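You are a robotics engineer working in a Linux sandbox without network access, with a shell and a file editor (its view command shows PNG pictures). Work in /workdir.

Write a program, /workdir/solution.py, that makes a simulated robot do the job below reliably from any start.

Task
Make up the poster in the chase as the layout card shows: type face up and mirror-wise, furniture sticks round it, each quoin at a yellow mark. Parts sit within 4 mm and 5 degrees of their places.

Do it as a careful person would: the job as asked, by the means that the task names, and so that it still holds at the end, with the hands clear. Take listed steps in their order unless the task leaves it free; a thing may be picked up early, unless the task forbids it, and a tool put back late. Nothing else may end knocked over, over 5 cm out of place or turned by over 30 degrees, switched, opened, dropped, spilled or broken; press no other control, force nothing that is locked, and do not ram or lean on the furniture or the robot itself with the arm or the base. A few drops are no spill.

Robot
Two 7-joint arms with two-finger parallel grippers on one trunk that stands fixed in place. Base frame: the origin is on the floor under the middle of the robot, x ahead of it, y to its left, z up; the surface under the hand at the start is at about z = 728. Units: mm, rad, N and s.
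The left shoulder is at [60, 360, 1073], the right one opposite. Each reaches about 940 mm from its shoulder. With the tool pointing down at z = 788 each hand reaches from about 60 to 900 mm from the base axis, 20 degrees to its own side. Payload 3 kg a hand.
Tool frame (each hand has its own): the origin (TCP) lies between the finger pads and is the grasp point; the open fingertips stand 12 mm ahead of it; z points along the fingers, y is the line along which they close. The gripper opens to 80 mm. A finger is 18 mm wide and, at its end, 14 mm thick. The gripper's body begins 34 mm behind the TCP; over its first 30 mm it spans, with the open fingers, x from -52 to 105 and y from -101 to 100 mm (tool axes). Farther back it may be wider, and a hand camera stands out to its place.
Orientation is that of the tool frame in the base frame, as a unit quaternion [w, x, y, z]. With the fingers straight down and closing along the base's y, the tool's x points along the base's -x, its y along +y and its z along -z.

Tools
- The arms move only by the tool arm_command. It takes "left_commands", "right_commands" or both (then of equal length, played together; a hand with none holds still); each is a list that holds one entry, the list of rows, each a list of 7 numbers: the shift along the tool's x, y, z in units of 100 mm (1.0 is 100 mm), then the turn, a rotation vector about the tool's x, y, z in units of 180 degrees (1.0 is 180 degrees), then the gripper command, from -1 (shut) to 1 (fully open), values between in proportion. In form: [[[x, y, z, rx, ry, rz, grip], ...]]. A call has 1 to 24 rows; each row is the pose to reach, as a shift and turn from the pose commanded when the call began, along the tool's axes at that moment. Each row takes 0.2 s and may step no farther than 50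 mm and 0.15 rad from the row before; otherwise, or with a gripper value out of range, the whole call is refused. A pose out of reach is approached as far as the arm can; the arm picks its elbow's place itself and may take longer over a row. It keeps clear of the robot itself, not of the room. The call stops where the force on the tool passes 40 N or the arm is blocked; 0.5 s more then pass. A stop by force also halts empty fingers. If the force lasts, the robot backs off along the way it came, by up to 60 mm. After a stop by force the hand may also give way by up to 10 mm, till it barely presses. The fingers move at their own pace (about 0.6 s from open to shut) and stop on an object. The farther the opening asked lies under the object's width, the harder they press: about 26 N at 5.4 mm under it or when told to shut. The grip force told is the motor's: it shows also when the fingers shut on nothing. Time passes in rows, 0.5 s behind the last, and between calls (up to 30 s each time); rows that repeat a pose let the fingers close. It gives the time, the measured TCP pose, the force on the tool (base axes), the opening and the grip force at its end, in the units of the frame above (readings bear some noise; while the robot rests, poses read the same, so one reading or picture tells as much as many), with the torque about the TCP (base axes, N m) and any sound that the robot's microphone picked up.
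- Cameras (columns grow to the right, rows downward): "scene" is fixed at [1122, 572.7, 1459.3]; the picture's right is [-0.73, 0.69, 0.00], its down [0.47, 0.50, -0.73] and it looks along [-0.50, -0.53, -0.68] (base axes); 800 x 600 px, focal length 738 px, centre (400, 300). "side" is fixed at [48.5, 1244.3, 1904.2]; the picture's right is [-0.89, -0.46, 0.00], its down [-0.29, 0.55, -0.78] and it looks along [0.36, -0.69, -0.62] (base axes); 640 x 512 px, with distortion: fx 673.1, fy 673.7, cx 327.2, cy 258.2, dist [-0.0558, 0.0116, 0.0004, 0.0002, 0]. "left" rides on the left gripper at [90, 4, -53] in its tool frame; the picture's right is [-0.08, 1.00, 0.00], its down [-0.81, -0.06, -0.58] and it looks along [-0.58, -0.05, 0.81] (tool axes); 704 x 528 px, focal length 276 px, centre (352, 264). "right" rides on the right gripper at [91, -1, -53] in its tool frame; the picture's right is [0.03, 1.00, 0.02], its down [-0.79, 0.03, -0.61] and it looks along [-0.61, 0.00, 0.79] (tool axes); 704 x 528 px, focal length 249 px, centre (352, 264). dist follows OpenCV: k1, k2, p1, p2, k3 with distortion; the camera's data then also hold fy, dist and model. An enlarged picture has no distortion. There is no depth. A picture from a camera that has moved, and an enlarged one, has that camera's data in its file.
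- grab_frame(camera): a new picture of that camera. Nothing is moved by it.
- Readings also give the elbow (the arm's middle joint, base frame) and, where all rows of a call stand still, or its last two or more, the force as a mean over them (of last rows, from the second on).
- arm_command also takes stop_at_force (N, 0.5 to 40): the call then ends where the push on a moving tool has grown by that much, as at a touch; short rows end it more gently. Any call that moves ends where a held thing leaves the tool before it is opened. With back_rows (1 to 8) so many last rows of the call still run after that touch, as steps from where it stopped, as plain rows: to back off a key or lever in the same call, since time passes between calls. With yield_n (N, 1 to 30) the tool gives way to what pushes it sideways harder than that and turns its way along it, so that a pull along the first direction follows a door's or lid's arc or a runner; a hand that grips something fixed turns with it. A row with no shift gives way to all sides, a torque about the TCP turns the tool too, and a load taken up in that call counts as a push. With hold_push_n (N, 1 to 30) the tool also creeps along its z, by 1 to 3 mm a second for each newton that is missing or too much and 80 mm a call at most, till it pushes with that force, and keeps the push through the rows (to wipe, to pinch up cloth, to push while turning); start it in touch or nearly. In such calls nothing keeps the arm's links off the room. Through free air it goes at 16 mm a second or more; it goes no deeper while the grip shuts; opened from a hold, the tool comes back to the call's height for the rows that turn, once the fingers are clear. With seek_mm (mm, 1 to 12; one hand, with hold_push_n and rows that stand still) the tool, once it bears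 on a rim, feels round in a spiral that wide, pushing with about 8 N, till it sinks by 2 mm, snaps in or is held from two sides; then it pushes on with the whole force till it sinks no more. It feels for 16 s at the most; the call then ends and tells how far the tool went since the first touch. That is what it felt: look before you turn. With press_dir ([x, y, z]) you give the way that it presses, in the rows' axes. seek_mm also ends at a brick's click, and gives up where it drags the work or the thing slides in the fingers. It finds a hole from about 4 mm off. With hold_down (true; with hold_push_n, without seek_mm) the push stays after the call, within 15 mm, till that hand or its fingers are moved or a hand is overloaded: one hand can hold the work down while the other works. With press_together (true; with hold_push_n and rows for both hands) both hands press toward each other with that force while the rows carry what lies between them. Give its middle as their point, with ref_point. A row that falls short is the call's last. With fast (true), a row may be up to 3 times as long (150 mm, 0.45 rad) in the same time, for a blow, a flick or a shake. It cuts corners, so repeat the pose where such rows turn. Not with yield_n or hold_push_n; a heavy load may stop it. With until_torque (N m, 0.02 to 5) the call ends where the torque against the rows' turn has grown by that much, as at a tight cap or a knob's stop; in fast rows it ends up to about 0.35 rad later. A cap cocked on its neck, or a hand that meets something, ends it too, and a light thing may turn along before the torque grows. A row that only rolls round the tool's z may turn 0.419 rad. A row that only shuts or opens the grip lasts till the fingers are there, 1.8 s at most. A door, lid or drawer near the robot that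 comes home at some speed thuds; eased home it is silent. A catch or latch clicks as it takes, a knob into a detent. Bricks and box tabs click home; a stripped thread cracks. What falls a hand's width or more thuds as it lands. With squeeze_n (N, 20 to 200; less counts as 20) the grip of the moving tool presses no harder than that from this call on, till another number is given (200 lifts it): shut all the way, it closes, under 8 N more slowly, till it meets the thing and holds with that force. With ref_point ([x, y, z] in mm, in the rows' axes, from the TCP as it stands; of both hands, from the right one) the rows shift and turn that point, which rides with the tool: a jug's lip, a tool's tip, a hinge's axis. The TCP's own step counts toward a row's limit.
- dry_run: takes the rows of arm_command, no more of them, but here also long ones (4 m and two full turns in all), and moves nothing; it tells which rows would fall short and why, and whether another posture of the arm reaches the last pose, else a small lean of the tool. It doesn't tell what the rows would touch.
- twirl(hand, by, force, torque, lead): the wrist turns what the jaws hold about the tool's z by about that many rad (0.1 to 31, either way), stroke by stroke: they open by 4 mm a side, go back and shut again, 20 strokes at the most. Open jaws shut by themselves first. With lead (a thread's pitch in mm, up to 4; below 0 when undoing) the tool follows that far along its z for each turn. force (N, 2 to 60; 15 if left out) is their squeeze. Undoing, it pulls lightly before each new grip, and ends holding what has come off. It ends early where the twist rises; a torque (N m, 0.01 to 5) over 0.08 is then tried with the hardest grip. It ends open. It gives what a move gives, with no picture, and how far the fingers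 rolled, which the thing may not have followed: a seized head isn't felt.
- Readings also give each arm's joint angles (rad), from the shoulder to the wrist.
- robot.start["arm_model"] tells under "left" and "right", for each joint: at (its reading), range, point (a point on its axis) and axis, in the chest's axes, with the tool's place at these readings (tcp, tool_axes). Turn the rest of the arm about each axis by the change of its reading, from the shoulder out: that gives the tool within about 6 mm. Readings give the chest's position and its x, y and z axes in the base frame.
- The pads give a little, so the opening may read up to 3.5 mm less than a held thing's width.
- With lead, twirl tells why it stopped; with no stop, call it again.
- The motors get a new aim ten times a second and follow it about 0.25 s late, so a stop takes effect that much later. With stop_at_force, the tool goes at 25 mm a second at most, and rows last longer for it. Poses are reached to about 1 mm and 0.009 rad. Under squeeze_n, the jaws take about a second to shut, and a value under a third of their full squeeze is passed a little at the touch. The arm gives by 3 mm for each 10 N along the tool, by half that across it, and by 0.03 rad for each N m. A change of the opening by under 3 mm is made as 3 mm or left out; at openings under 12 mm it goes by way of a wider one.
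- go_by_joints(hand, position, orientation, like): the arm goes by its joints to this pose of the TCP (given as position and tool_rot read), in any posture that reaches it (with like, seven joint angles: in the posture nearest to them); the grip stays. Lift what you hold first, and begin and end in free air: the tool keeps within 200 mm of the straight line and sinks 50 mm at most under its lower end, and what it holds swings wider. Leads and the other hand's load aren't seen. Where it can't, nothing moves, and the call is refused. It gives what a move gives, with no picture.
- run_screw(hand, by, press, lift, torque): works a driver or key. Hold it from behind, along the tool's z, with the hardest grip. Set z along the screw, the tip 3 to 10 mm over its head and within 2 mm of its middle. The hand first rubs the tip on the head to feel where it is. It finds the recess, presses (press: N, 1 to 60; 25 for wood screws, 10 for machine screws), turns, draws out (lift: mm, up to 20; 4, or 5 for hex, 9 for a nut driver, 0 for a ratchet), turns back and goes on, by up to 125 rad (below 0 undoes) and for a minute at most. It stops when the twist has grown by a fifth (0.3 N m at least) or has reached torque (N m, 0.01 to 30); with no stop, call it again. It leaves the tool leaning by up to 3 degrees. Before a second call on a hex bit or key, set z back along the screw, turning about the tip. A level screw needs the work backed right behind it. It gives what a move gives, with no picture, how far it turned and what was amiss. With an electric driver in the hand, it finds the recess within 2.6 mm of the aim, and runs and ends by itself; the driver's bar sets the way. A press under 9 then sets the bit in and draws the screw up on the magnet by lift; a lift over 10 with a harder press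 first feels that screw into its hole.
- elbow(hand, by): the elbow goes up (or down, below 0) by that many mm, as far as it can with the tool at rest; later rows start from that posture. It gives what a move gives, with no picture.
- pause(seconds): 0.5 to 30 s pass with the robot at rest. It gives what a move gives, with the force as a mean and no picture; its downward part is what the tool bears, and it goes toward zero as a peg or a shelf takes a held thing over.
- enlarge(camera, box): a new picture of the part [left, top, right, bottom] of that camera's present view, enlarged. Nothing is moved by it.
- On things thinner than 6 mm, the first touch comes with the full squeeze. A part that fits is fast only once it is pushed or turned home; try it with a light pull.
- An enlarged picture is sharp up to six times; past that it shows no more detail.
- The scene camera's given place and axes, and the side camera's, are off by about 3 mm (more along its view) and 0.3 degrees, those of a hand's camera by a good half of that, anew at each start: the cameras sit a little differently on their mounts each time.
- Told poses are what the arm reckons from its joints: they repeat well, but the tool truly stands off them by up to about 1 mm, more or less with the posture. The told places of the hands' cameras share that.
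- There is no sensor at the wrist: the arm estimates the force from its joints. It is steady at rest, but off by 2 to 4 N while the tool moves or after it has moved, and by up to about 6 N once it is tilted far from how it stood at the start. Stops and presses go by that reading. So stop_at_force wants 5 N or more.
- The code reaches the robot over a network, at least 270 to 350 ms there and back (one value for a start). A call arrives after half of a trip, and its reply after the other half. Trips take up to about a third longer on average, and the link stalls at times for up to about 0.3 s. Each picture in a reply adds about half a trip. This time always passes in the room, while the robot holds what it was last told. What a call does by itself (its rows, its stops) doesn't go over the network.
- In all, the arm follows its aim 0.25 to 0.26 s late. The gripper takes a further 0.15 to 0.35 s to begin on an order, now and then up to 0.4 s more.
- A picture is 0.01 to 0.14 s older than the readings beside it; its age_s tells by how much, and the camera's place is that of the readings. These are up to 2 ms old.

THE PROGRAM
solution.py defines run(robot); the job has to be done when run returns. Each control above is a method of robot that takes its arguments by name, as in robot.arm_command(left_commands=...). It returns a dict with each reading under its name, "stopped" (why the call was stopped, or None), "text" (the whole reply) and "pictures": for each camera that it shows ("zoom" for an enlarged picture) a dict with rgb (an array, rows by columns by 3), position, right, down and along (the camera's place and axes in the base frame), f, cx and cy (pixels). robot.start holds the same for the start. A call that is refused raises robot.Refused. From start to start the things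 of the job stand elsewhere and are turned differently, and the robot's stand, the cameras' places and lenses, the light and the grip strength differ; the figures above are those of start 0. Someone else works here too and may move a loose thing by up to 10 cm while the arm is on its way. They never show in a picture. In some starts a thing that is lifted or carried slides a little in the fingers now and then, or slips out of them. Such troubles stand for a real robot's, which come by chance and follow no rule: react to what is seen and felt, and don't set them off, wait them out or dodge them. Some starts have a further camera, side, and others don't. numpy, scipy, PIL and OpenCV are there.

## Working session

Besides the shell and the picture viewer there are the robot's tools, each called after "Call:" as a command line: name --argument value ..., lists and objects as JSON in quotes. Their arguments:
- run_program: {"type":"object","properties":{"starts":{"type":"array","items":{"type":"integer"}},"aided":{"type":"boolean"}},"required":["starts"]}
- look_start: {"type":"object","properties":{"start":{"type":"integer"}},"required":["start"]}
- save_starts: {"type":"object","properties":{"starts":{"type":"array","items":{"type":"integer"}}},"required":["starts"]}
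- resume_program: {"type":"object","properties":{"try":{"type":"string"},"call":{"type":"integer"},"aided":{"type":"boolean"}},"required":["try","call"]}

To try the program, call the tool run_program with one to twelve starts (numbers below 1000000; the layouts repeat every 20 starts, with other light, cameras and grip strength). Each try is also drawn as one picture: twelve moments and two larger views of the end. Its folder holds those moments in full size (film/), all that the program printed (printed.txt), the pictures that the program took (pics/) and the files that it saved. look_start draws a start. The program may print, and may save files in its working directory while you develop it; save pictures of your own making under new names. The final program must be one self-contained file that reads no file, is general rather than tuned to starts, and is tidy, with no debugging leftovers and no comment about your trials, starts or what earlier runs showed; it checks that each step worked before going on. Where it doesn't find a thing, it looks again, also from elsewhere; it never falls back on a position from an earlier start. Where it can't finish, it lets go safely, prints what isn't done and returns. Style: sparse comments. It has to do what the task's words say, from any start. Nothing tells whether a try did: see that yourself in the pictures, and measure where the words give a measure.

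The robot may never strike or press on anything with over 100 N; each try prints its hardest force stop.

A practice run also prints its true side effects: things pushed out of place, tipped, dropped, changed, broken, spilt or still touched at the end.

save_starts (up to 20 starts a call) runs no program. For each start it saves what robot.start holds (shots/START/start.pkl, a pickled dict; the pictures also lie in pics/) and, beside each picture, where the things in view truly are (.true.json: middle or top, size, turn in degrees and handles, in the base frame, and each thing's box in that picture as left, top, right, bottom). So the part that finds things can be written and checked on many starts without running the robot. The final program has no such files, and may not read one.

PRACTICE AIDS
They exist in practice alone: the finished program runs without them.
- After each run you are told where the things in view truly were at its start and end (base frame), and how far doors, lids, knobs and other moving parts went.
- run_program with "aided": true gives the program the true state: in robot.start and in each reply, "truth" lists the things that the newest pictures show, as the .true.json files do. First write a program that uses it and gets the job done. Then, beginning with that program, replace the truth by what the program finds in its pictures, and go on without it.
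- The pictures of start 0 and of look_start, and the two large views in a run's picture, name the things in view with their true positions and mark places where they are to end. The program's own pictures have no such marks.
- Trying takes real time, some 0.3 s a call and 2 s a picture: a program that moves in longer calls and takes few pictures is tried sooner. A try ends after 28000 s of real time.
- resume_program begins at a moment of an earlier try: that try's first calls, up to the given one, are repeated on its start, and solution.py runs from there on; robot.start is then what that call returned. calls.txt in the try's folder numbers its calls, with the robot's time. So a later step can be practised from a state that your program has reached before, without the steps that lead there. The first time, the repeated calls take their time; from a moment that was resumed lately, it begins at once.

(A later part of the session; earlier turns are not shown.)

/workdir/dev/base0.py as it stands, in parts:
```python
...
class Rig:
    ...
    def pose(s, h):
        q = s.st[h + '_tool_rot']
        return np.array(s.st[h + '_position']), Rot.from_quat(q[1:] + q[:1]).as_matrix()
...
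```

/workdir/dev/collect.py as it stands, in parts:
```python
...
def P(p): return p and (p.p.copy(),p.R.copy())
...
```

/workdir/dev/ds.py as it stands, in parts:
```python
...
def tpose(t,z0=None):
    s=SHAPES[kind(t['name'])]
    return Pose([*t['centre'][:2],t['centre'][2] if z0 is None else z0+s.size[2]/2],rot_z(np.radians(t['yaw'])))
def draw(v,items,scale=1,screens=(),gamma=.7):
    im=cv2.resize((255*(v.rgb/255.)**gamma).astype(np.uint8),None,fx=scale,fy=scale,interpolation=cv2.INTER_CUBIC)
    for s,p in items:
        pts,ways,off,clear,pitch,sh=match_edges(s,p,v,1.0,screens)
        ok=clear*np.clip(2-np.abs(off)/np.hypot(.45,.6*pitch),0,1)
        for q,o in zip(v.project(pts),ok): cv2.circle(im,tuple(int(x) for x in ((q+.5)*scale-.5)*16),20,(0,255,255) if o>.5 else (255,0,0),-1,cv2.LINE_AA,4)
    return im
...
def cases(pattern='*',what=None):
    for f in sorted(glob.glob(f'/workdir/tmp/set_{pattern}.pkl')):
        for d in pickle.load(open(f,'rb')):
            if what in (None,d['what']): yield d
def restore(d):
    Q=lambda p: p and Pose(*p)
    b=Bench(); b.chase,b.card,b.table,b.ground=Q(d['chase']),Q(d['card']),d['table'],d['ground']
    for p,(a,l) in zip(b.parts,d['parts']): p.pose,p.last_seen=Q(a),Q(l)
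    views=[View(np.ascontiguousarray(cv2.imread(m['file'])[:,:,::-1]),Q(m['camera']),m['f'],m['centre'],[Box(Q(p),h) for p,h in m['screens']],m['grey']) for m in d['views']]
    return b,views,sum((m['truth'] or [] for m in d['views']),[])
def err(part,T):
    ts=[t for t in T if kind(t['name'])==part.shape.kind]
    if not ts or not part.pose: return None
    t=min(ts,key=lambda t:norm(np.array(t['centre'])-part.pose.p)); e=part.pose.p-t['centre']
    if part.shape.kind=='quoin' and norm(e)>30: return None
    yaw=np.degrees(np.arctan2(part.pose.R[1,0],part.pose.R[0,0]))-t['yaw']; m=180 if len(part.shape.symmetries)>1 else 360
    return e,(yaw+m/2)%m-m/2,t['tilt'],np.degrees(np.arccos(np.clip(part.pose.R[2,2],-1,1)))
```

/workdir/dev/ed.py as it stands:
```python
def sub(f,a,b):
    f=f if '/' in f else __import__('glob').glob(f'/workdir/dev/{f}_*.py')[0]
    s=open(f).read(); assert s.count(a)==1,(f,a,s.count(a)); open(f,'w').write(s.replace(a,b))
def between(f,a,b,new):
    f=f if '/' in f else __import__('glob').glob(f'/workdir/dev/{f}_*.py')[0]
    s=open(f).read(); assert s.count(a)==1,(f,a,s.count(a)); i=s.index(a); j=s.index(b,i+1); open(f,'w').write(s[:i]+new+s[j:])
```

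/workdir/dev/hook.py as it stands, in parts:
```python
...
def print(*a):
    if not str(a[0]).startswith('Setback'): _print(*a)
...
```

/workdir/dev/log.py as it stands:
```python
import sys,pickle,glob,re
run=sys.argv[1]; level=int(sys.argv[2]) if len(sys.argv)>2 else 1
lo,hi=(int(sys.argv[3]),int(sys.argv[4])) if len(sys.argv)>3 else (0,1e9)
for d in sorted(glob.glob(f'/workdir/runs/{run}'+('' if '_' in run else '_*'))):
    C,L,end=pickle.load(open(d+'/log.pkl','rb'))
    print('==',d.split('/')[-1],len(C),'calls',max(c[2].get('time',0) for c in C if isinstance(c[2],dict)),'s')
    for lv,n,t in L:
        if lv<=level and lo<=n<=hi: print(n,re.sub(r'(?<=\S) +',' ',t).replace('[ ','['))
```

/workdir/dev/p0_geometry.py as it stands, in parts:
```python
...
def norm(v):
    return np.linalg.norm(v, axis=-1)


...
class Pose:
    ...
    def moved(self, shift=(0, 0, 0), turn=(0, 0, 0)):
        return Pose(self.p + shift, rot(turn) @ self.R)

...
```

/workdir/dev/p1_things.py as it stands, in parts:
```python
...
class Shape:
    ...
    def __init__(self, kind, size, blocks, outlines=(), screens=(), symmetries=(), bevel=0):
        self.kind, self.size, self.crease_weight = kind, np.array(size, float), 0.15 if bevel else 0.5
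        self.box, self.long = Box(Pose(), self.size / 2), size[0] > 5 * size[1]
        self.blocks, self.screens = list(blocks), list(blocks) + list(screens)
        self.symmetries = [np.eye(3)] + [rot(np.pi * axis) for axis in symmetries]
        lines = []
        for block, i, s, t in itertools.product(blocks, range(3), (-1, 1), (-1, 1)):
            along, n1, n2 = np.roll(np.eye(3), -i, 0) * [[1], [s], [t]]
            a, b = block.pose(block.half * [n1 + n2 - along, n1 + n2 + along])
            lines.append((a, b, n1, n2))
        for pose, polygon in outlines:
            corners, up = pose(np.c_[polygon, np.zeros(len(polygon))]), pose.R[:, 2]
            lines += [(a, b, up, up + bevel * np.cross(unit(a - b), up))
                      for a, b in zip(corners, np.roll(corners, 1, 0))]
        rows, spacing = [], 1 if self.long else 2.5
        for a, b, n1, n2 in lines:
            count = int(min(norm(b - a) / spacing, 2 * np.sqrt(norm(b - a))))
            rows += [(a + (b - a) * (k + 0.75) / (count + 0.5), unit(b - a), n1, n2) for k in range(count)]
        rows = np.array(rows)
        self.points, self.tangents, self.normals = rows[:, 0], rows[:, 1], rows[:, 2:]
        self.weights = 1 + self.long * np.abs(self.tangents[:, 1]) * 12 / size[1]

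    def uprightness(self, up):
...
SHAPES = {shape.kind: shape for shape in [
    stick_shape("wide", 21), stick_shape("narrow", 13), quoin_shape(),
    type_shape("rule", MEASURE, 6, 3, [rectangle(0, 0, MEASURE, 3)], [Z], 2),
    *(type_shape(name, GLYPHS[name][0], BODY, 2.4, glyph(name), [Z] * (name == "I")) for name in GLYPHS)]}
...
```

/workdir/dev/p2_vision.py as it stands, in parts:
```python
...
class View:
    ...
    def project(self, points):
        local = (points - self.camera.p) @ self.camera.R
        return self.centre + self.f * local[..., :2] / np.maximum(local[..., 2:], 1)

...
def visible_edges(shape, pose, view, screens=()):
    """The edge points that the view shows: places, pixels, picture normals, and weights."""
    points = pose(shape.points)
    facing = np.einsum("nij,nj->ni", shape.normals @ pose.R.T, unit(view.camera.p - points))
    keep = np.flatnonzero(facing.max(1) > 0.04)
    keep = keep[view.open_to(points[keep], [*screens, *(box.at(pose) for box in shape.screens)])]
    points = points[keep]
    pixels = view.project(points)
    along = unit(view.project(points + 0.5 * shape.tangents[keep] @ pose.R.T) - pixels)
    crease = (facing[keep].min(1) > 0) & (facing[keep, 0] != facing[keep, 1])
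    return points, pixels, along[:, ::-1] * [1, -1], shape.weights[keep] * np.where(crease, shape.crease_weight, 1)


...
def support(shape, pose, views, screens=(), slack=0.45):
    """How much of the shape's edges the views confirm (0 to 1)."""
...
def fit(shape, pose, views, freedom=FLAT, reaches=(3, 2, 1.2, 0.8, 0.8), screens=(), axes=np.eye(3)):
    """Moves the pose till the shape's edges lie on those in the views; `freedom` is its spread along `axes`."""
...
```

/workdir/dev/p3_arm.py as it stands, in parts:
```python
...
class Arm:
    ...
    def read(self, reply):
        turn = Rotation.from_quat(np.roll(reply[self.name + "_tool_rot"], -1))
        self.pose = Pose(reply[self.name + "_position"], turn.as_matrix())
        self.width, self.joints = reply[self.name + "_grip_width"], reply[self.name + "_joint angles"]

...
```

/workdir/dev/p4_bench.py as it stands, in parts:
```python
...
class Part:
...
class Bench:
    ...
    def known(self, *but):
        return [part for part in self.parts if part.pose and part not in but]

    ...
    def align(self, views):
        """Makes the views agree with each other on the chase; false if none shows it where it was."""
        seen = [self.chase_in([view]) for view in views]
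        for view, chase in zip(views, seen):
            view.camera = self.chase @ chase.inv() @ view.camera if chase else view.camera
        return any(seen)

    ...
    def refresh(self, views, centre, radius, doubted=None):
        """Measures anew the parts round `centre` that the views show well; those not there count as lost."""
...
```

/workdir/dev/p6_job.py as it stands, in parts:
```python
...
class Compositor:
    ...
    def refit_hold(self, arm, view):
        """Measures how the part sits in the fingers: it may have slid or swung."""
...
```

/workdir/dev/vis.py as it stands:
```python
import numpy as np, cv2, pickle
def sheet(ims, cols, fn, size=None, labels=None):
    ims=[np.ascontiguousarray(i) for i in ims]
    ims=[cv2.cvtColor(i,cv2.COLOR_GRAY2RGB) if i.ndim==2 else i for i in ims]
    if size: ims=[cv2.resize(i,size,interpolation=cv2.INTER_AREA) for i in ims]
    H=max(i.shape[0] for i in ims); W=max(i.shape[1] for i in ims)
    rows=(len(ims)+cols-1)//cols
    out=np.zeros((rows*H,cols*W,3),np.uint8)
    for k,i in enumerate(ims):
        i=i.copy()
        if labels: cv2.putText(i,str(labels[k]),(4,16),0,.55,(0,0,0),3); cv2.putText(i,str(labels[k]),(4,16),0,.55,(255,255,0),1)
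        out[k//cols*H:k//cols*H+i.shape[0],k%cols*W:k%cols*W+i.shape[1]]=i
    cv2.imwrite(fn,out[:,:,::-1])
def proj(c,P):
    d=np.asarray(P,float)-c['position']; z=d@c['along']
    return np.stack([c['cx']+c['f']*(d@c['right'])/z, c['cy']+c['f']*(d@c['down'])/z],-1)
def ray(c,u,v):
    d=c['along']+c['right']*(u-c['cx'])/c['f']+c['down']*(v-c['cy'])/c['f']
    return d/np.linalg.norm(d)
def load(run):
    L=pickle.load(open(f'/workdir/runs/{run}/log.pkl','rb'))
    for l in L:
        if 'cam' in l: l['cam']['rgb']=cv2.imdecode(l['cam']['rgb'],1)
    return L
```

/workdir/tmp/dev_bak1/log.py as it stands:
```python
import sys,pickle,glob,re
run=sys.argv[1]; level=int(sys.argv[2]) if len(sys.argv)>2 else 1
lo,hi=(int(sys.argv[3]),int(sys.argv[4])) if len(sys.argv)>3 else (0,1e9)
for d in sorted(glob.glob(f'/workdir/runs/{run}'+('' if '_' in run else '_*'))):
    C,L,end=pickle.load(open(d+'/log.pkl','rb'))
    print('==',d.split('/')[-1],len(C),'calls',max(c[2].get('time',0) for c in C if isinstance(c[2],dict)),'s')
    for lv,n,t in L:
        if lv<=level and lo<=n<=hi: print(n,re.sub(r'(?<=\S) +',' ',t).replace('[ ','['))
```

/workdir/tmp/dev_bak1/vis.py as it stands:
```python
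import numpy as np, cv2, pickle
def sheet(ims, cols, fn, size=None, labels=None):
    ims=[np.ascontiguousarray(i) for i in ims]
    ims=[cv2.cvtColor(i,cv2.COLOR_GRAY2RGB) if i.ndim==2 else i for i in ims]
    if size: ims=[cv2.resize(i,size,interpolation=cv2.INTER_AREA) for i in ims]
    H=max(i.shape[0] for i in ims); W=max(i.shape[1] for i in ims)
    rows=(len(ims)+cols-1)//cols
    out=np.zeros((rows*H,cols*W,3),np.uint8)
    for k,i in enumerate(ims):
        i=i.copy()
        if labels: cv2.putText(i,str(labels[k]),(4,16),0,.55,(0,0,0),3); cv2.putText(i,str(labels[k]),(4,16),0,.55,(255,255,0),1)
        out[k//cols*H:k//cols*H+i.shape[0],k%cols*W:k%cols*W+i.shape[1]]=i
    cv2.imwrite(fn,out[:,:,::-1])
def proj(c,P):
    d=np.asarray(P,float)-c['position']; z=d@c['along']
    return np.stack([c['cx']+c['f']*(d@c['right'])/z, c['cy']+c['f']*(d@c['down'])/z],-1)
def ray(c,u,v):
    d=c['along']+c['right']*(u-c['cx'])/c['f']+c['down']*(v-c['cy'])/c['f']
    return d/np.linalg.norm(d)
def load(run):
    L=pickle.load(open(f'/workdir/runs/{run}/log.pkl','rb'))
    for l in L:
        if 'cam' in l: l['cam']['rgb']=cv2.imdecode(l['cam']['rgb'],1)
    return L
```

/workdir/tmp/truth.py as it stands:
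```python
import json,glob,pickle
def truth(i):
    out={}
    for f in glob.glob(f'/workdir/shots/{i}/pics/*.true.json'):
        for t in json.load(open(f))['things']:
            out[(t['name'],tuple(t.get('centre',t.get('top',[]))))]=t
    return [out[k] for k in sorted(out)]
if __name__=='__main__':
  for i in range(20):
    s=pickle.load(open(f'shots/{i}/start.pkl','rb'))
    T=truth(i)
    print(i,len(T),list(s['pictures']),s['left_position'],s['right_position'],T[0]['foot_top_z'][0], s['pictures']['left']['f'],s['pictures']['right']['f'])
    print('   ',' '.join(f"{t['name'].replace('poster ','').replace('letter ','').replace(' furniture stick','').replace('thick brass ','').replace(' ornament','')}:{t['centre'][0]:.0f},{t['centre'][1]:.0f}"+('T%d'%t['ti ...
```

```bash
cd /workdir && python3 dev/log.py 010_start8 3 210 275 | cut -c1-150; python3 dev/log.py 010_start4 3 190 215 | cut -c1-150; python3 dev/log.py 010 1 25 42 | grep calibr | cut -c1-150; cat tmp/a2.py dev/collect.py
```

```text
== 010_start8 502 calls 1062.4 s
213    chase [0.05 0.05 0.28] 0.90
213    refresh wide [0.88 0.88] 0.71 [0.27 0.82 -0.17]
213    refresh I [0.85 0.85] 0.00 [0.22 0.38 0.03]
213    refresh R [0.91 0.91] 0.69 [0.25 0.32 0.01]
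213    refresh P [0.95 0.95] 0.66 [0.16 -0.42 0.04]
213    set sort P [0.78 -0.13 0.01] 0.001
213 CHORE fill ['rule'] 1
213 rule right cost 16.9 [0. 0. 16.35] [556. -121. 741.]
215    refresh rule [0.29 0.76] 0.72 [-0.45 1.89 0.15]
215    refresh narrow [0.94 0.94] 0.67 [-0.04 -0.21 -0.14]
219    gripped -0.2999999999999998 [-0.05 -0.4 -0.54]
222    hold 0.77 20 [-7.61 -0.19 1.82] [-0.28 -0.47 0.21]
222    chase [0.23 -0.4 -0.59] 0.87
222    entry [1.5 -2.25 0. ] gap 2.0 height 6.7
231    chase [-0.09 -0.05 0.09] 0.85
231    refresh wide [0.84 0.84] 0.44 [-0.18 -0.16 0.13]
231    refresh rule [0.54 0.76] 0.80 [-0.66 -7.13 0.71]
231    refresh T [0.89 0.89] 0.63 [0.12 0.81 -0.25]
231    refresh N [0.91 0.92] 0.78 [0.03 0.61 0.06]
231    refresh I [0.9 0.9] 0.00 [-0.3 0.18 0.05]
231    refresh R [0.9 0.91] 0.74 [-0.36 -0.03 0.32]
231    refresh P [0.9 0.9] 0.62 [-0.39 -0.14 0.42]
231    refresh wide [0.91 0.91] 0.00 [-0.83 -0.81 0.82]
231    set rule [7.15 -0.4 0.59] 0.001
231 SETBACK the rule is not seen in its place
231 CHORE inspect [] 2
237    chase [-0.53 0.52 0.19] 0.94
237    chase [-0.01 -0.46 -0.09] 0.89
237    chase [-0.3 -0.68 -0.16] 0.92
237    refresh wide [0.82 0.82] 0.74 [-0.02 -0.15 0.35]
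237    refresh rule [0.85 0.85] 0.59 [0.23 0.02 0.6 ]
237    refresh T [0.78 0.79] 0.58 [-0.1 -0.82 0.21]
237    refresh N [0.86 0.86] 0.73 [0.15 -0.51 0.1 ]
237    refresh I [0.75 0.73] 0.56 [0.5 -0.4 0.14]
237    refresh R [0.76 0.76] 0.61 [0.21 -0.43 0.28]
237    refresh P [0.82 0.82] 0.51 [0.28 -0.2 0.24]
237    refresh wide [0.89 0.89] 0.00 [-0.15 0.05 0.45]
237 CHORE nudge ['rule'] 1
242    play left the force on the tool changed by as much as [0.07 0.2 8.88] [-0. 0. -0.]
242    slide rule [3.13 9.54 0. ] -1.3230662116662415
246    chase [-0.23 -0.08 0.16] 0.89
246    refresh wide [0.91 0.91] 0.64 [0.16 0.42 0.49]
246    refresh rule [0.48 0.55] 0.52 None
246    refresh T [0.88 0.88] 0.69 [-0.38 0.2 0.15]
246    refresh N [0.91 0.91] 0.75 [-0.44 0.2 0.11]
246    refresh I [0.87 0.88] 0.00 [-0.45 0.22 0.1 ]
246    refresh R [0.89 0.9 ] 0.70 [-0.2 0.38 0.31]
246    refresh P [0.88 0.88] 0.57 [-0.16 0.29 0.22]
246    refresh wide [0.89 0.89] 0.00 [-0. 0.16 0.43]
246 CHORE hunt ['rule'] 1
253    chase [0.03 -0.19 -0.38] 0.89
253    chase [0.4 0.52 -0.09] 0.83
253    chase [-0.29 0.66 -0.04] 0.91
253    tumbled rule [0.82 0.82 0.82 0.82]
253    found ('0.82', array([607.45, 40.5 , 17.93]), array([0., -0., 1.]))
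253    refresh wide [0.8 0.8] 0.57 [-0.11 -0.39 0.32]
253    refresh rule [0.74 0.75] 0.58 [0.01 0.01 0.63]
253    refresh T [0.81 0.81] 0.64 [0.24 -0.16 0.16]
253    refresh N [0.8 0.8] 0.69 [0.31 -0.15 0.05]
253    refresh I [0.75 0.77] 0.48 [0.32 -0.3 0.17]
253    refresh R [0.83 0.83] 0.66 [0.15 -0.46 0.12]
253    refresh P [0.8 0.8] 0.50 [0.12 -0.14 0.25]
253    refresh wide [0.91 0.92] 0.00 [0.04 -0.36 0.9 ]
253 CHORE nudge ['rule'] 2
257    play left the force on the tool changed by as much as [-0.13 0.07 8.94] [-0. 0. -0.]
257    slide rule [2.74 7.26 0. ] -1.2581506922665084
261    chase [0.03 -0.06 -0.18] 0.88
261    refresh wide [0.91 0.89] 0.62 [0.09 0.43 0.53]
261    refresh rule [0.48 0.57] 0.55 None
261    refresh T [0.89 0.89] 0.70 [-0.32 0.34 0.03]
261    refresh N [0.89 0.89] 0.73 [-0.37 0.2 0.05]
261    refresh I [0.87 0.87] 0.00 [-0.33 0.4 0.17]
261    refresh R [0.88 0.88] 0.71 [-0.17 0.43 0.38]
261    refresh P [0.89 0.89] 0.58 [-0.17 0.12 0.15]
261    refresh wide [0.88 0.88] 0.00 [-0.14 0.48 0.38]
261 CHORE hunt ['rule'] 1
268    chase [0.14 -0.13 -0.07] 0.91
268    chase [0.2 0.62 0.04] 0.83
268    chase [-0.28 1.15 0.01] 0.92
268    tumbled rule [0.83 0.83 0.83 0.83]
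268    found ('0.83', array([607.65, 41.23, 17.72]), array([-0., -0., 1.]))
268    refresh wide [0.79 0.79] 0.62 [-0.1 -0.47 0.33]
268    refresh rule [0.77 0.77] 0.60 [-0.01 -0.01 0.62]
268    refresh T [0.81 0.81] 0.70 [0.33 -0.39 0.16]
268    refresh N [0.8 0.8] 0.70 [0.35 -0.25 0.07]
268    refresh I [0.76 0.79] 0.49 [0.37 -0.4 0.15]
268    refresh R [0.81 0.82] 0.64 [0.17 -0.43 0.16]
268    refresh P [0.8 0.81] 0.48 [0.16 -0.14 0.27]
268    refresh wide [0.9 0.9] 0.00 [0.18 -0.27 0.74]
268 CHORE fill ['sort star'] 1
268 sort star left cost 10.0 [0. 0. 16.35] [579. 222. 742.]
270    refresh star [0.95 0.95] 0.61 [0.23 -0.4 0.17]
274    gripped -1.1000000000000014 [0.44 0.16 0.14]
== 010_start4 401 calls 872.2 s
192    refresh rule [0.71 0.71] 0.75 [2.52 1.62 0. ]
196    gripped -0.5 [0.68 0.41 0.01]
199    hold 0.75 20 [4.7 -0.2 1.02] [-0.15 -2.44 0.23]
199    chase [0.59 1.24 1.35] 0.87
199    entry [2. -3. 0.] gap 2.1 height 7.6
208    chase [-0.09 -0.26 -0.29] 0.87
208    refresh wide [0.9 0.9] 0.00 [-0.78 -0.74 1.08]
208    refresh rule [0.69 0.68] 0.76 [-0.59 1.3 -0.28]
208    refresh T [0.87 0.87] 0.62 [0.15 0.96 -0.26]
208    refresh N [0.89 0.89] 0.72 [-0.53 0.78 -0.13]
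208    refresh I [0.84 0.85] 0.00 [-0.3 0.39 0.06]
208    refresh R [0.9 0.9] 0.69 [0.13 0.46 0.33]
208    refresh P [0.91 0.91] 0.56 [0.11 0.49 0.27]
208    refresh wide [0.83 0.83] 0.48 [-0.32 0.7 0.34]
208    set rule [-0.85 -0.24 -0.62] 0.000
208 CHORE fill ['sort star'] 1
208 sort star left cost 9.3 [0. 0. 16.35] [462. 281. 749.]
212    refresh star [0.95 0.95] 0.61 [-0.33 -0.11 0.39]
31 calibrated right 729.20 -2.96 [506.73 96.73 729.16] [0.45 0.13 2.07] [1.33 -2.45 -0.21] 0.82 3
41 calibrated left 730.00 0.79 [508.25 96.23 729.95] [2. 0.36 1.67] [-2.07 1.32 -0.45] 0.85 3
31 calibrated right 743.60 -0.22 [483.91 88.1 743.49] [0.62 -0.9 -3.5 ] [5.64 3.05 1.32] 0.91 3
41 calibrated left 742.20 -1.45 [483.89 87.19 742.09] [1.44 -0.54 1.48] [2.8 0.91 0.29] 0.86 3
31 calibrated right 730.20 5.81 [508.94 52.01 730.05] [0.74 -1.02 -4.34] [1.24 -0.75 1.98] 0.84 3
41 calibrated left 729.40 -0.79 [508.92 51.92 729.35] [0.09 -0.65 4.45] [1.14 -1.43 1.61] 0.87 3
31 calibrated right 733.50 4.79 [526.32 137.55 733.41] [-0.12 1.25 -2.03] [-1.04 4.17 -0.28] 0.88 3
41 calibrated left 733.50 0.04 [525.92 137.38 733.4 ] [-1.5 2.31 2.97] [0.85 -0.08 -0.36] 0.86 3
31 calibrated right 738.70 2.46 [512.36 66.63 738.59] [-1.01 -0.27 -1.35] [-2.48 1.47 -1.28] 0.86 3
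41 calibrated left 738.20 -0.42 [512.57 66.25 738.12] [-0.11 2.18 0.13] [1.07 -1.22 -4.25] 0.83 3
31 calibrated right 735.20 -1.28 [544.15 145.09 735.14] [0.76 0.7 1.1 ] [2.01 -1.98 -1.4 ] 0.87 3
41 calibrated left 735.50 0.21 [544.02 144.86 735.39] [0.92 -0.09 1.9 ] [1.52 0.75 -1.99] 0.88 3
exec(open('dev/ds.py').read())
ims=[];lab=[]
for a in sys.argv[1:]:
    run,ns=a.split(':'); C,L,e=calls(run)
    for n in ns.split(','):
        n=int(n)
        while not (isinstance(C[n][2],dict) and C[n][2]['pictures']): n+=1
        ims.append(bright(pic(C,n))); lab.append(f'{run}:{n}')
sheet(ims,2 if len(ims)<5 else 3,'tmp/a.png',size=(640,480) if len(ims)<5 else (520,390),labels=lab)
exec(open('/workdir/dev/ds.py').read())
def P(p): return p and (p.p.copy(),p.R.copy())
for a in sys.argv[1:]:
    run,until=a.split(':'); out=[]
    ns={}; exec(compile(open(f'/workdir/runs/{run}/solution.py').read().split('# ======== development hook')[0],'sol','exec'),ns)
    R=Replay(run,int(until)); ns['LOG']=lambda *a,level=1: None; ns['print']=lambda *a: None
    look=ns['Arm'].look
    def keep(self,*a,**k):
        v=look(self,*a,**k); c=R.C[R.n][2]
        v.meta=dict(n=R.n,file=c['pictures']['zoom']['file'],camera=P(v.camera),f=v.f,centre=v.centre,screens=[(P(b.pose),b.half) for b in v.screens],grey=v.grey,truth=c.get('truth')); return v
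    ns['Arm'].look=keep
    def wrap_(name):
        f=getattr(ns['Bench'],name)
        def g(b,*a):
            d=dict(what=name,run=run,n=R.n,chase=P(b.chase),card=P(b.card),table=b.table,ground=b.ground,parts=[(P(p.pose),P(p.last_seen)) for p in b.parts])
            if name=='refresh': d.update(views=[v.meta for v in a[0]],centre=a[1],radius=a[2])
            else: d.update(views=[v.meta for v in a[1]],part=b.parts.index(a[0]))
            out.append(d); return f(b,*a)
        setattr(ns['Bench'],name,g)
    wrap_('refresh'); wrap_('scan_tumbled')
    try: ns['Compositor'](R).work()
    except Done as e: print(run,e,len(out))
    pickle.dump(out,open(f'/workdir/tmp/set_{run}.pkl','wb'))
```

```bash
cd /workdir && python3 tmp/a2.py 010_start8:215,222,231 010_start4:199
```

```text
(no output)
```

View /workdir/tmp/a.png

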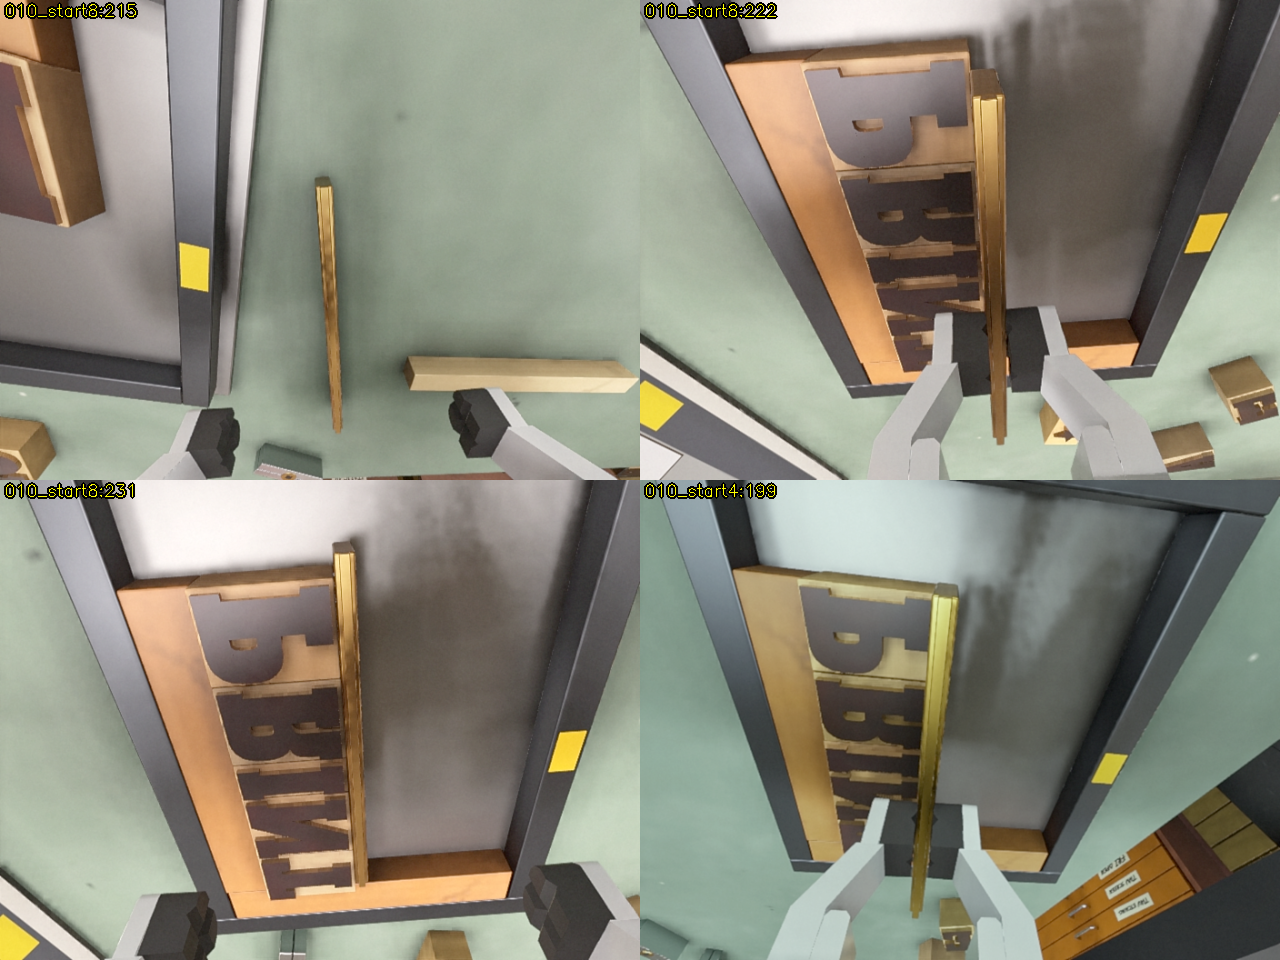

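```bash
cd /workdir && python3 - <<'E'
s=open('dev/collect.py').read()
s=s.replace("""    try: ns['Compositor']""","""    rh=ns['Compositor'].refit_hold
    def g2(job,arm,view):
        b=job.bench
        out.append(dict(what='hold',run=run,n=R.n,chase=P(b.chase),card=P(b.card),table=b.table,ground=b.ground,parts=[(P(p.pose),P(p.last_seen)) for p in b.parts],views=[view.meta],kind=arm.load.shape.kind,tool=P(arm.pose),hold=P(arm.hold)))
        return rh(job,arm,view)
    ns['Compositor'].refit_hold=g2
    try: ns['Compositor']""")
open('dev/collect.py','w').write(s)
E
(python3 dev/collect.py 010_start1:9999 010_start4:9999 010_start5:9999 > tmp/c1.txt 2>&1 &  python3 dev/collect.py 010_start6:9999 010_start7:9999 010_start8:9999 > tmp/c2.txt 2>&1; wait); cat tmp/c1.txt tmp/c2.txt; cat tmp/e1.py tmp/e3.py
```

```text
exec(open('dev/ds.py').read())
def LOG(*a,level=1): pass
B=collections.defaultdict(list); t0=time.time(); k=0
for d in cases(sys.argv[1],'refresh'):
    if d['n']>dict(zip('0134',(423,409,404,497))).get(d['run'][-1] if d['run'][:3]=='009' else '',1e9): continue
    b,V,T=restore(d); before={p:p.pose for p in b.known()}; e0={p:err(p,T) for p in b.known()}
    if len(V)>1 and norm(d['centre']-b.chase([95,70,0]))<150: b.align(V)
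    b.refresh(V,d['centre'],d['radius']); k+=1
    for p,q in before.items():
        if p.pose is q: continue
        e=err(p,T)
        if not p.pose: print(d['run'],d['n'],len(V),p.shape.kind,'LOST; was off',e0[p] and (e0[p][0],np.round(e0[p][1:])))
        else:
            B[p.shape.kind].append(p.belief)
            if p.belief<.74 or e and (norm(e[0])>2.3 or abs(e[1])>2.5): print(d['run'],d['n'],len(V),p.shape.kind,'%.2f'%p.belief,e and e[0],e and np.round(e[1:]))
for n,v in B.items(): print(n,len(v),np.percentile(v,[0,5,50]))
print((time.time()-t0)/k)
exec(open('dev/ds.py').read())
def LOG(*a,level=1): 
    if a[1]==K: print(*a)
ims=[];lab=[]
for a in sys.argv[1:]:
    run,n,K=a.split(':')
    d=[d for d in cases(run,'refresh') if d['n']==int(n)][0]
    b,V,T=restore(d); p=min((p for p in b.known() if p.shape.kind==K),key=lambda p:norm(p.pose.p-d['centre']))
    b.refresh(V,d['centre'],d['radius']); q=p.pose or p.last_seen
    ims.append(draw(V[0],[(p.shape,q)],1,b.screens_round(p.shape.box.at(q),p))); lab.append(a)
sheet(ims,2,'tmp/a.png',labels=lab)
```

```bash
cd /workdir && ls -la tmp/set_* && cat > tmp/e4.py <<'E'
exec(open('dev/ds.py').read())
OUT=[]
def LOG(*a,level=1): OUT.append(a)
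class A: pass
E=collections.defaultdict(list)
for d in cases('010*','hold'):
    b,V,T=restore(d); arm=A(); arm.load=Part(d['kind']); arm.pose=Pose(*d['tool']); arm.hold=Pose(*d['hold']); arm.holds=lambda: True
    job=A(); job.bench=b
    p=arm.load; p.pose=arm.pose@arm.hold; e0=err(p,T); h0=arm.hold
    try: Compositor.refit_hold(job,arm,V[0])
    except Setback as s: print(d['run'],d['n'],s); continue
    p.pose=arm.pose@arm.hold; e1=err(p,T)
    if e1:
        a,c=e0[0]@arm.pose.R,e1[0]@arm.pose.R
        E[d['kind'] if p.shape.long else 'other'].append((a,c))
        if d['kind']=='rule' or norm(c)>2 or norm(a)>2: print(d['run'],d['n'],d['kind'],'before',a,'after',c,OUT[-1][0],OUT[-1][1],np.round([e0[3],e1[3],e1[2]],1))
for k,v in E.items(): print(k,len(v),np.sqrt((np.array(v)**2).mean(0)).ravel())
E
python3 tmp/e4.py; python3 tmp/e1.py '010*' | grep -E "rule|narrow|wide"
```

```text
-rw-r--r-- 1 agent agent 633797 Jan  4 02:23 tmp/set_009_start0.pkl
-rw-r--r-- 1 agent agent 579887 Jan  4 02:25 tmp/set_009_start1.pkl
-rw-r--r-- 1 agent agent 562564 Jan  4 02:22 tmp/set_009_start3.pkl
-rw-r--r-- 1 agent agent 631269 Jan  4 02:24 tmp/set_009_start4.pkl
-rw-r--r-- 1 agent agent 656639 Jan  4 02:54 tmp/set_010_start1.pkl
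-rw-r--r-- 1 agent agent 528599 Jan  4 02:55 tmp/set_010_start4.pkl
-rw-r--r-- 1 agent agent 504341 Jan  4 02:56 tmp/set_010_start5.pkl
-rw-r--r-- 1 agent agent 550877 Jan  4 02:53 tmp/set_010_start6.pkl
-rw-r--r-- 1 agent agent 534388 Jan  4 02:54 tmp/set_010_start7.pkl
-rw-r--r-- 1 agent agent 840051 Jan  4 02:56 tmp/set_010_start8.pkl
010_start1 109 T before [-1.92  0.03 -1.63] after [-1.44  0.61 -1.12]    hold 0.93 1 [0.2 0.6 1. ]
010_start1 226 rule before [ 0.33  0.74 -0.55] after [ 0.06  0.68 -0.17]    hold 0.66 20 [0.2 0.2 2. ]
010_start4 67 wide before [-0.84  1.14 -2.  ] after [-0.42  1.11 -2.53]    hold 0.95 1 [0.4 0.4 0. ]
010_start4 161 R before [ 0.08 -0.3  -0.45] after [ 1.11 -0.24 -2.32]    hold 0.84 20 [0.2 1.5 0. ]
010_start4 199 rule before [-5.23 -0.59 -3.45] after [-0.53 -0.79 -2.43]    hold 0.75 20 [0.  1.4 2. ]
010_start4 257 L before [-1.44 -1.23 -1.96] after [ 0.42 -1.13 -2.67]    hold 0.93 1 [0.4 0.9 1. ]
010_start4 318 narrow before [-0.88 -0.32 -0.7 ] after [-1.64 -0.58 -1.56]    hold 0.93 1 [0.4 0.4 1. ]
010_start4 348 narrow before [-0.56 -1.3  -1.43] after [ 0.26 -1.02 -2.24]    hold 0.91 1 [0.2 0.4 0. ]
010_start5 68 wide before [-0.49  0.38 -3.5 ] after [-0.72  0.42 -0.6 ]    hold 0.95 1 [0.3 0.5 0. ]
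010_start5 177 rule before [ 0.39  0.91 -0.74] after [ 0.84  1.01 -0.72]    hold 0.82 20 [0.1 0.3 1. ]
010_start5 224 E before [-0.95 -0.11 -2.34] after [-0.65  0.33 -0.69]    hold 0.91 1 [0.5 0.5 1. ]
010_start5 342 quoin before [ 0.25 -0.33 -3.65] after [ 0.63 -0.1  -0.44]    hold 0.92 2 [0.3 0.2 0. ]
010_start6 209 rule before [-0.33  0.32 -0.45] after [-0.15 -0.04 -1.28]    hold 0.82 20 [0.2 0.1 1. ]
010_start7 192 rule before [ 0.23  0.42 -0.26] after [ 0.01 -0.04 -1.23]    hold 0.76 20 [0.6 0.4 1. ]
010_start8 222 rule before [ 0.52 -0.31  0.65] after [-7.09 -0.51  2.47]    hold 0.77 20 [0.2 0.4 1. ]
010_start8 360 S before [ 0.25  0.2  -3.05] after [ 0.02  0.34 -0.79]    hold 0.93 1 [0.4 0.4 0. ]
wide 13 [0.9  0.51 1.32 0.67 0.57 0.93]
other 67 [0.76 0.49 0.97 0.59 0.5  0.89]
rule 6 [2.16 0.59 1.5  2.92 0.63 1.62]
narrow 12 [0.87 0.6  0.76 0.68 0.52 0.94]
010_start1 218 1 rule 0.62 [-0.3   0.56  0.61] [-0.  0.  0.]
010_start1 235 1 rule 0.73 [-0.41 -0.51  0.32] [-1.  0.  0.]
010_start1 371 3 rule 0.73 [-0.94 -0.04  0.06] [-1.  0.  0.]
010_start1 430 3 rule 0.68 [0.26 0.75 0.95] [1. 0. 0.]
010_start4 60 1 narrow 0.95 [0.28 2.18 1.42] [0. 0. 0.]
010_start4 75 1 wide 0.80 [0.13 1.15 2.28] [0. 0. 0.]
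010_start4 192 1 rule 0.75 [ 3.92  2.39 -0.26] [-0.  0.  0.]
010_start4 208 1 wide 0.90 [-0.67  0.53  2.18] [0. 0. 0.]
010_start4 208 1 rule 0.76 [-0.45  2.41  0.47] [-0.  0.  0.]
010_start4 266 1 wide 0.89 [0.58 1.04 2.02] [0. 0. 0.]
010_start4 266 1 rule 0.82 [1.06 1.13 2.38] [-0.  0.  0.]
010_start4 266 1 wide 0.93 [1.4  1.16 2.79] [-0.  0.  0.]
010_start4 309 1 rule 0.74 [-0.4   0.54  0.43] [0. 0. 0.]
010_start4 326 1 rule 0.73 [0.41 1.74 1.2 ] [-0.  0.  0.]
010_start4 326 1 wide 0.74 [1.75 2.27 0.89] [1. 0. 0.]
010_start4 333 1 rule 0.85 [0.08 2.29 0.86] [0. 0. 0.]
010_start4 339 3 wide 0.76 [-0.56  1.33  2.28] [0. 0. 0.]
010_start4 339 3 rule 0.66 [-0.12  1.56  1.94] [0. 0. 0.]
010_start4 339 3 wide 0.83 [-0.02  1.71  2.31] [-0.  0.  0.]
010_start4 341 1 narrow 0.93 [0.85 2.76 0.51] [0. 0. 0.]
010_start5 44 1 narrow 0.92 [ 2.18  1.43 -0.67] [0. 0. 0.]
010_start5 96 1 wide 0.72 [ 0.9   0.43 -0.34] [0. 0. 0.]
010_start5 206 1 rule 0.82 [2.16 1.02 0.29] [-0.  0.  0.]
010_start6 201 1 rule 0.72 [ 0.66 -0.25  0.69] [0. 0. 0.]
010_start6 389 3 rule 0.72 [0.95 0.71 0.32] [-0.  0.  0.]
010_start7 44 1 narrow 0.89 [-2.19 -0.8  -1.05] [0. 0. 0.]
010_start7 176 1 narrow 0.72 [-0.27  0.33 -0.41] [-0.  0.  0.]
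010_start7 185 1 rule 0.67 [ 0.49 -0.27  0.05] [0. 0. 0.]
010_start7 378 3 rule 0.72 [ 0.16  0.64 -0.15] [1. 0. 0.]
010_start8 246 1 rule LOST; was off (array([3.26, 7.05, 0.33]), array([-0.,  0.,  0.]))
010_start8 261 1 rule 0.57 [ 3.6   3.57 -0.6 ] [-0.  0.  0.]
010_start8 324 1 wide 0.72 [ 1.08  0.87 -0.24] [-0.  0.  0.]
010_start8 434 3 rule 0.68 [-0.05  0.03 -0.1 ] [-0.  0.  0.]
010_start8 440 3 rule 0.73 [ 0.66 -0.37  0.16] [-0.  0.  0.]
wide 178 [0.72 0.8  0.88]
narrow 89 [0.72 0.83 0.92]
rule 78 [0.57 0.68 0.82]
```

```bash
cd /workdir && cat > tmp/e5.py <<'E'
exec(open('dev/ds.py').read())
def LOG(*a,level=1): pass
ims=[];lab=[]
S=SHAPES['rule']
for d in cases('010*'):
    if d['what']=='hold' and d['kind']=='rule':
        b,V,T=restore(d); t=[t for t in T if 'rule' in t['name']][0]; q=tpose(t); tool=Pose(*d['tool'])
        q=Pose(q.p,(tool@Pose(*d['hold'])).R)
        q=fit(S,q,V,(1,1,1,.01,.01,.01),(1.5,1,.8,.8))
        v=V[0]
        for e in (1,-1):
            sgn=np.sign(tool.R[:,0]@q.R[:,0])*e
            c=v.project(q([sgn*64,0,6])); r=70 if e>0 else 30
            sc=130/r
            im=draw(v,[(S,q)],sc); c=(c*sc).astype(int); im=np.pad(im,((130,130),(130,130),(0,0)))[c[1]:c[1]+260,c[0]:c[0]+260]
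            ims.append(im); lab.append(d['run'][-1]+' %.2f'%support(S,q,V))
sheet(ims,4,'tmp/a.png',size=(390,390),labels=lab)
E
python3 tmp/e5.py
```

```text
(no output)
```

View /workdir/tmp/a.png

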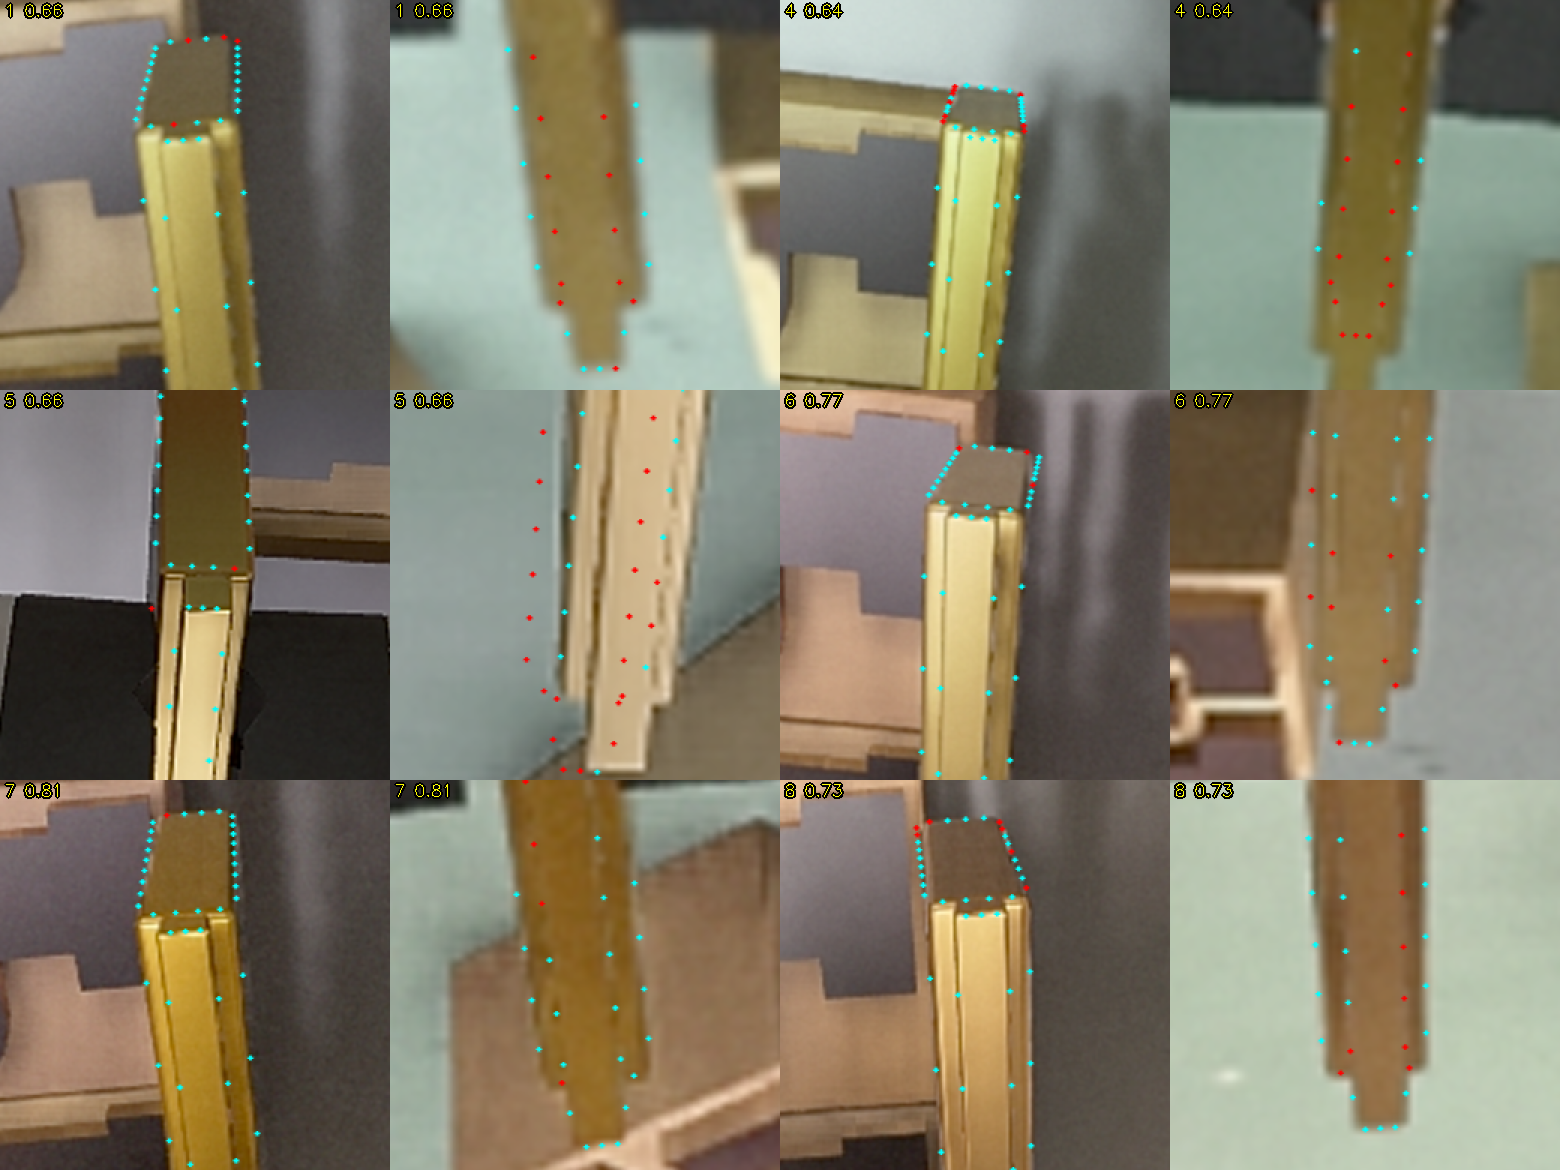

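```bash
cd /workdir && cat > tmp/e6.py <<'E'
exec(open('dev/ds.py').read())
def LOG(*a,level=1): pass
class A: pass
rng=np.random.default_rng(0)
R=collections.defaultdict(list); BL=collections.defaultdict(list)
for d in cases(sys.argv[1] if len(sys.argv)>1 else '*'):
    if d['run'][:3]=='009' and d['n']>400: continue
    if d['what']=='hold' and SHAPES[d['kind']].long:
        b,V,T=restore(d)
        for sh in (0,-4,4,7):
            arm=A(); arm.load=p=Part(d['kind']); arm.pose=Pose(*d['tool']); arm.hold=Pose(*d['hold']).moved(sh*X); arm.holds=lambda: True
            job=A(); job.bench=b
            try: Compositor.refit_hold(job,arm,V[0])
            except Setback as s: print(d['run'],d['n'],s); continue
            p.pose=arm.pose@arm.hold; e=err(p,T); x=e[0]@p.pose.R[:,0]; R['hold',d['kind']].append(x)
            if abs(x)>2.5: print(d['run'],d['n'],'hold',d['kind'],sh,x.round(1))
    if d['what']=='refresh':
        b,V,T=restore(d)
        ps=[p for p in b.known() if p.shape.long and (norm(p.pose.p-d['centre'])<1 or p.shape.kind=='rule')]
        if ps and len(V)>1 and norm(d['centre']-b.chase([95,70,0]))<150: b.align(V)
        for p in ps:
            q=p.pose; e0=err(p,T)
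            if not e0 or norm(e0[0])>12 or e0[2]>5: continue
            for sh in (0,rng.uniform(-6,6),rng.uniform(-6,6)):
                p.pose=q0=q@Pose(sh*X); known=b.known; b.known=lambda *but,k=known,first=[1]: (first.pop() and [p]) if first else k(*but)
                b.refresh(V,d['centre'],d['radius']); del b.known
                if p.pose is q0: break
                if not p.pose: print(d['run'],d['n'],len(V),p.shape.kind,'LOST',round(sh,1)); continue
                x=err(p,T)[0]@p.pose.R[:,0]; R['refresh',p.shape.kind].append(x); BL[p.shape.kind].append(p.belief)
                if abs(x)>2.8: print(d['run'],d['n'],len(V),p.shape.kind,round(sh,1),x.round(1),'%.2f'%p.belief)
            p.pose=q
for k,v in R.items(): print(k,len(v),np.percentile(np.abs(v),[50,90,100]),(np.abs(v)>2.8).sum())
for k,v in BL.items(): print(k,np.percentile(v,[0,5,50]))
E
python3 tmp/e6.py > tmp/o1.txt & sleep 3; python3 - <<'E'
exec(open('dev/ed.py').read())
sub('p1',"""        self.kind, self.size, self.crease_weight = kind, np.array(size, float), 0.15 if bevel else 0.5
""","""        self.kind, self.size = kind, np.array(size, float)
""")
sub('p1',"""        self.weights = 1 + self.long * np.abs(self.tangents[:, 1]) * 12 / size[1]
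""","""        ends = self.long & (np.abs(self.tangents[:, 1]) > 0.9)
        self.weights = 1 + ends * 12 / size[1]
        self.crease_weights = np.where(ends, self.weights, 0.15 if bevel else 0.5)
""")
sub('p2',"shape.weights[keep] * np.where(crease, shape.crease_weight, 1)","np.where(crease, shape.crease_weights[keep], shape.weights[keep])")
E
python3 tmp/e6.py > tmp/o2.txt; wait; tail -n 9 tmp/o1.txt; cat tmp/o2.txt
```

```text
('refresh', 'rule') 331 [0.49 1.66 9.74] 16
('refresh', 'wide') 129 [0.61 1.59 4.14] 4
('refresh', 'narrow') 110 [0.62 1.32 4.53] 6
('hold', 'wide') 52 [0.68 3.2  5.02] 7
('hold', 'rule') 24 [ 0.4   6.88 10.83] 5
('hold', 'narrow') 48 [0.73 3.04 5.54] 7
rule [0.57 0.66 0.81]
wide [0.68 0.75 0.9 ]
narrow [0.58 0.82 0.92]
009_start1 59 1 wide 3.6 -3.7 0.85
009_start3 252 1 rule 3.8 2.9 0.84
009_start4 382 1 rule -5.8 -3.6 0.82
010_start1 51 hold wide 7 -5.0
010_start1 226 hold rule 7 -6.6
010_start4 199 hold rule -4 4.5
010_start4 326 1 narrow 4.4 3.0 0.78
010_start4 341 1 narrow 0 2.9 0.93
010_start4 341 1 narrow -2.6 3.1 0.89
010_start4 341 1 narrow 2.8 3.0 0.93
010_start4 348 hold narrow -4 2.7
010_start4 348 hold narrow 4 -3.0
010_start5 51 hold wide 7 -4.2
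010_start5 206 1 rule -4.6 -3.4 0.79
010_start5 322 hold narrow -4 4.0
010_start5 330 1 narrow 3.1 4.5 0.91
010_start6 51 hold wide 7 -2.9
010_start6 95 hold wide 7 4.0
010_start6 209 hold rule 7 -5.8
010_start6 319 hold narrow 7 -5.0
010_start6 338 hold narrow -4 2.6
010_start6 338 hold narrow 4 -3.1
010_start7 51 hold wide 7 -4.3
010_start7 327 hold narrow -4 3.7
010_start8 51 hold wide 7 -3.2
010_start8 246 1 rule LOST 0
010_start8 246 1 rule LOST -0.3
010_start8 261 1 rule 0 4.0 0.57
010_start8 261 1 rule LOST 5.3
010_start8 261 1 rule 0.6 4.0 0.58
010_start8 397 hold narrow 4 -3.6
010_start8 397 hold narrow 7 -2.9
010_start8 455 1 narrow LOST -5.4
('refresh', 'rule') 331 [0.46 1.09 4.01] 5
('refresh', 'wide') 129 [0.52 1.56 3.72] 1
('refresh', 'narrow') 110 [0.58 1.31 4.53] 5
('hold', 'wide') 52 [0.68 2.71 5.  ] 6
('hold', 'rule') 24 [0.43 3.49 6.62] 3
('hold', 'narrow') 48 [0.74 3.04 5.  ] 7
rule [0.57 0.69 0.82]
wide [0.7  0.76 0.89]
narrow [0.58 0.8  0.93]
```

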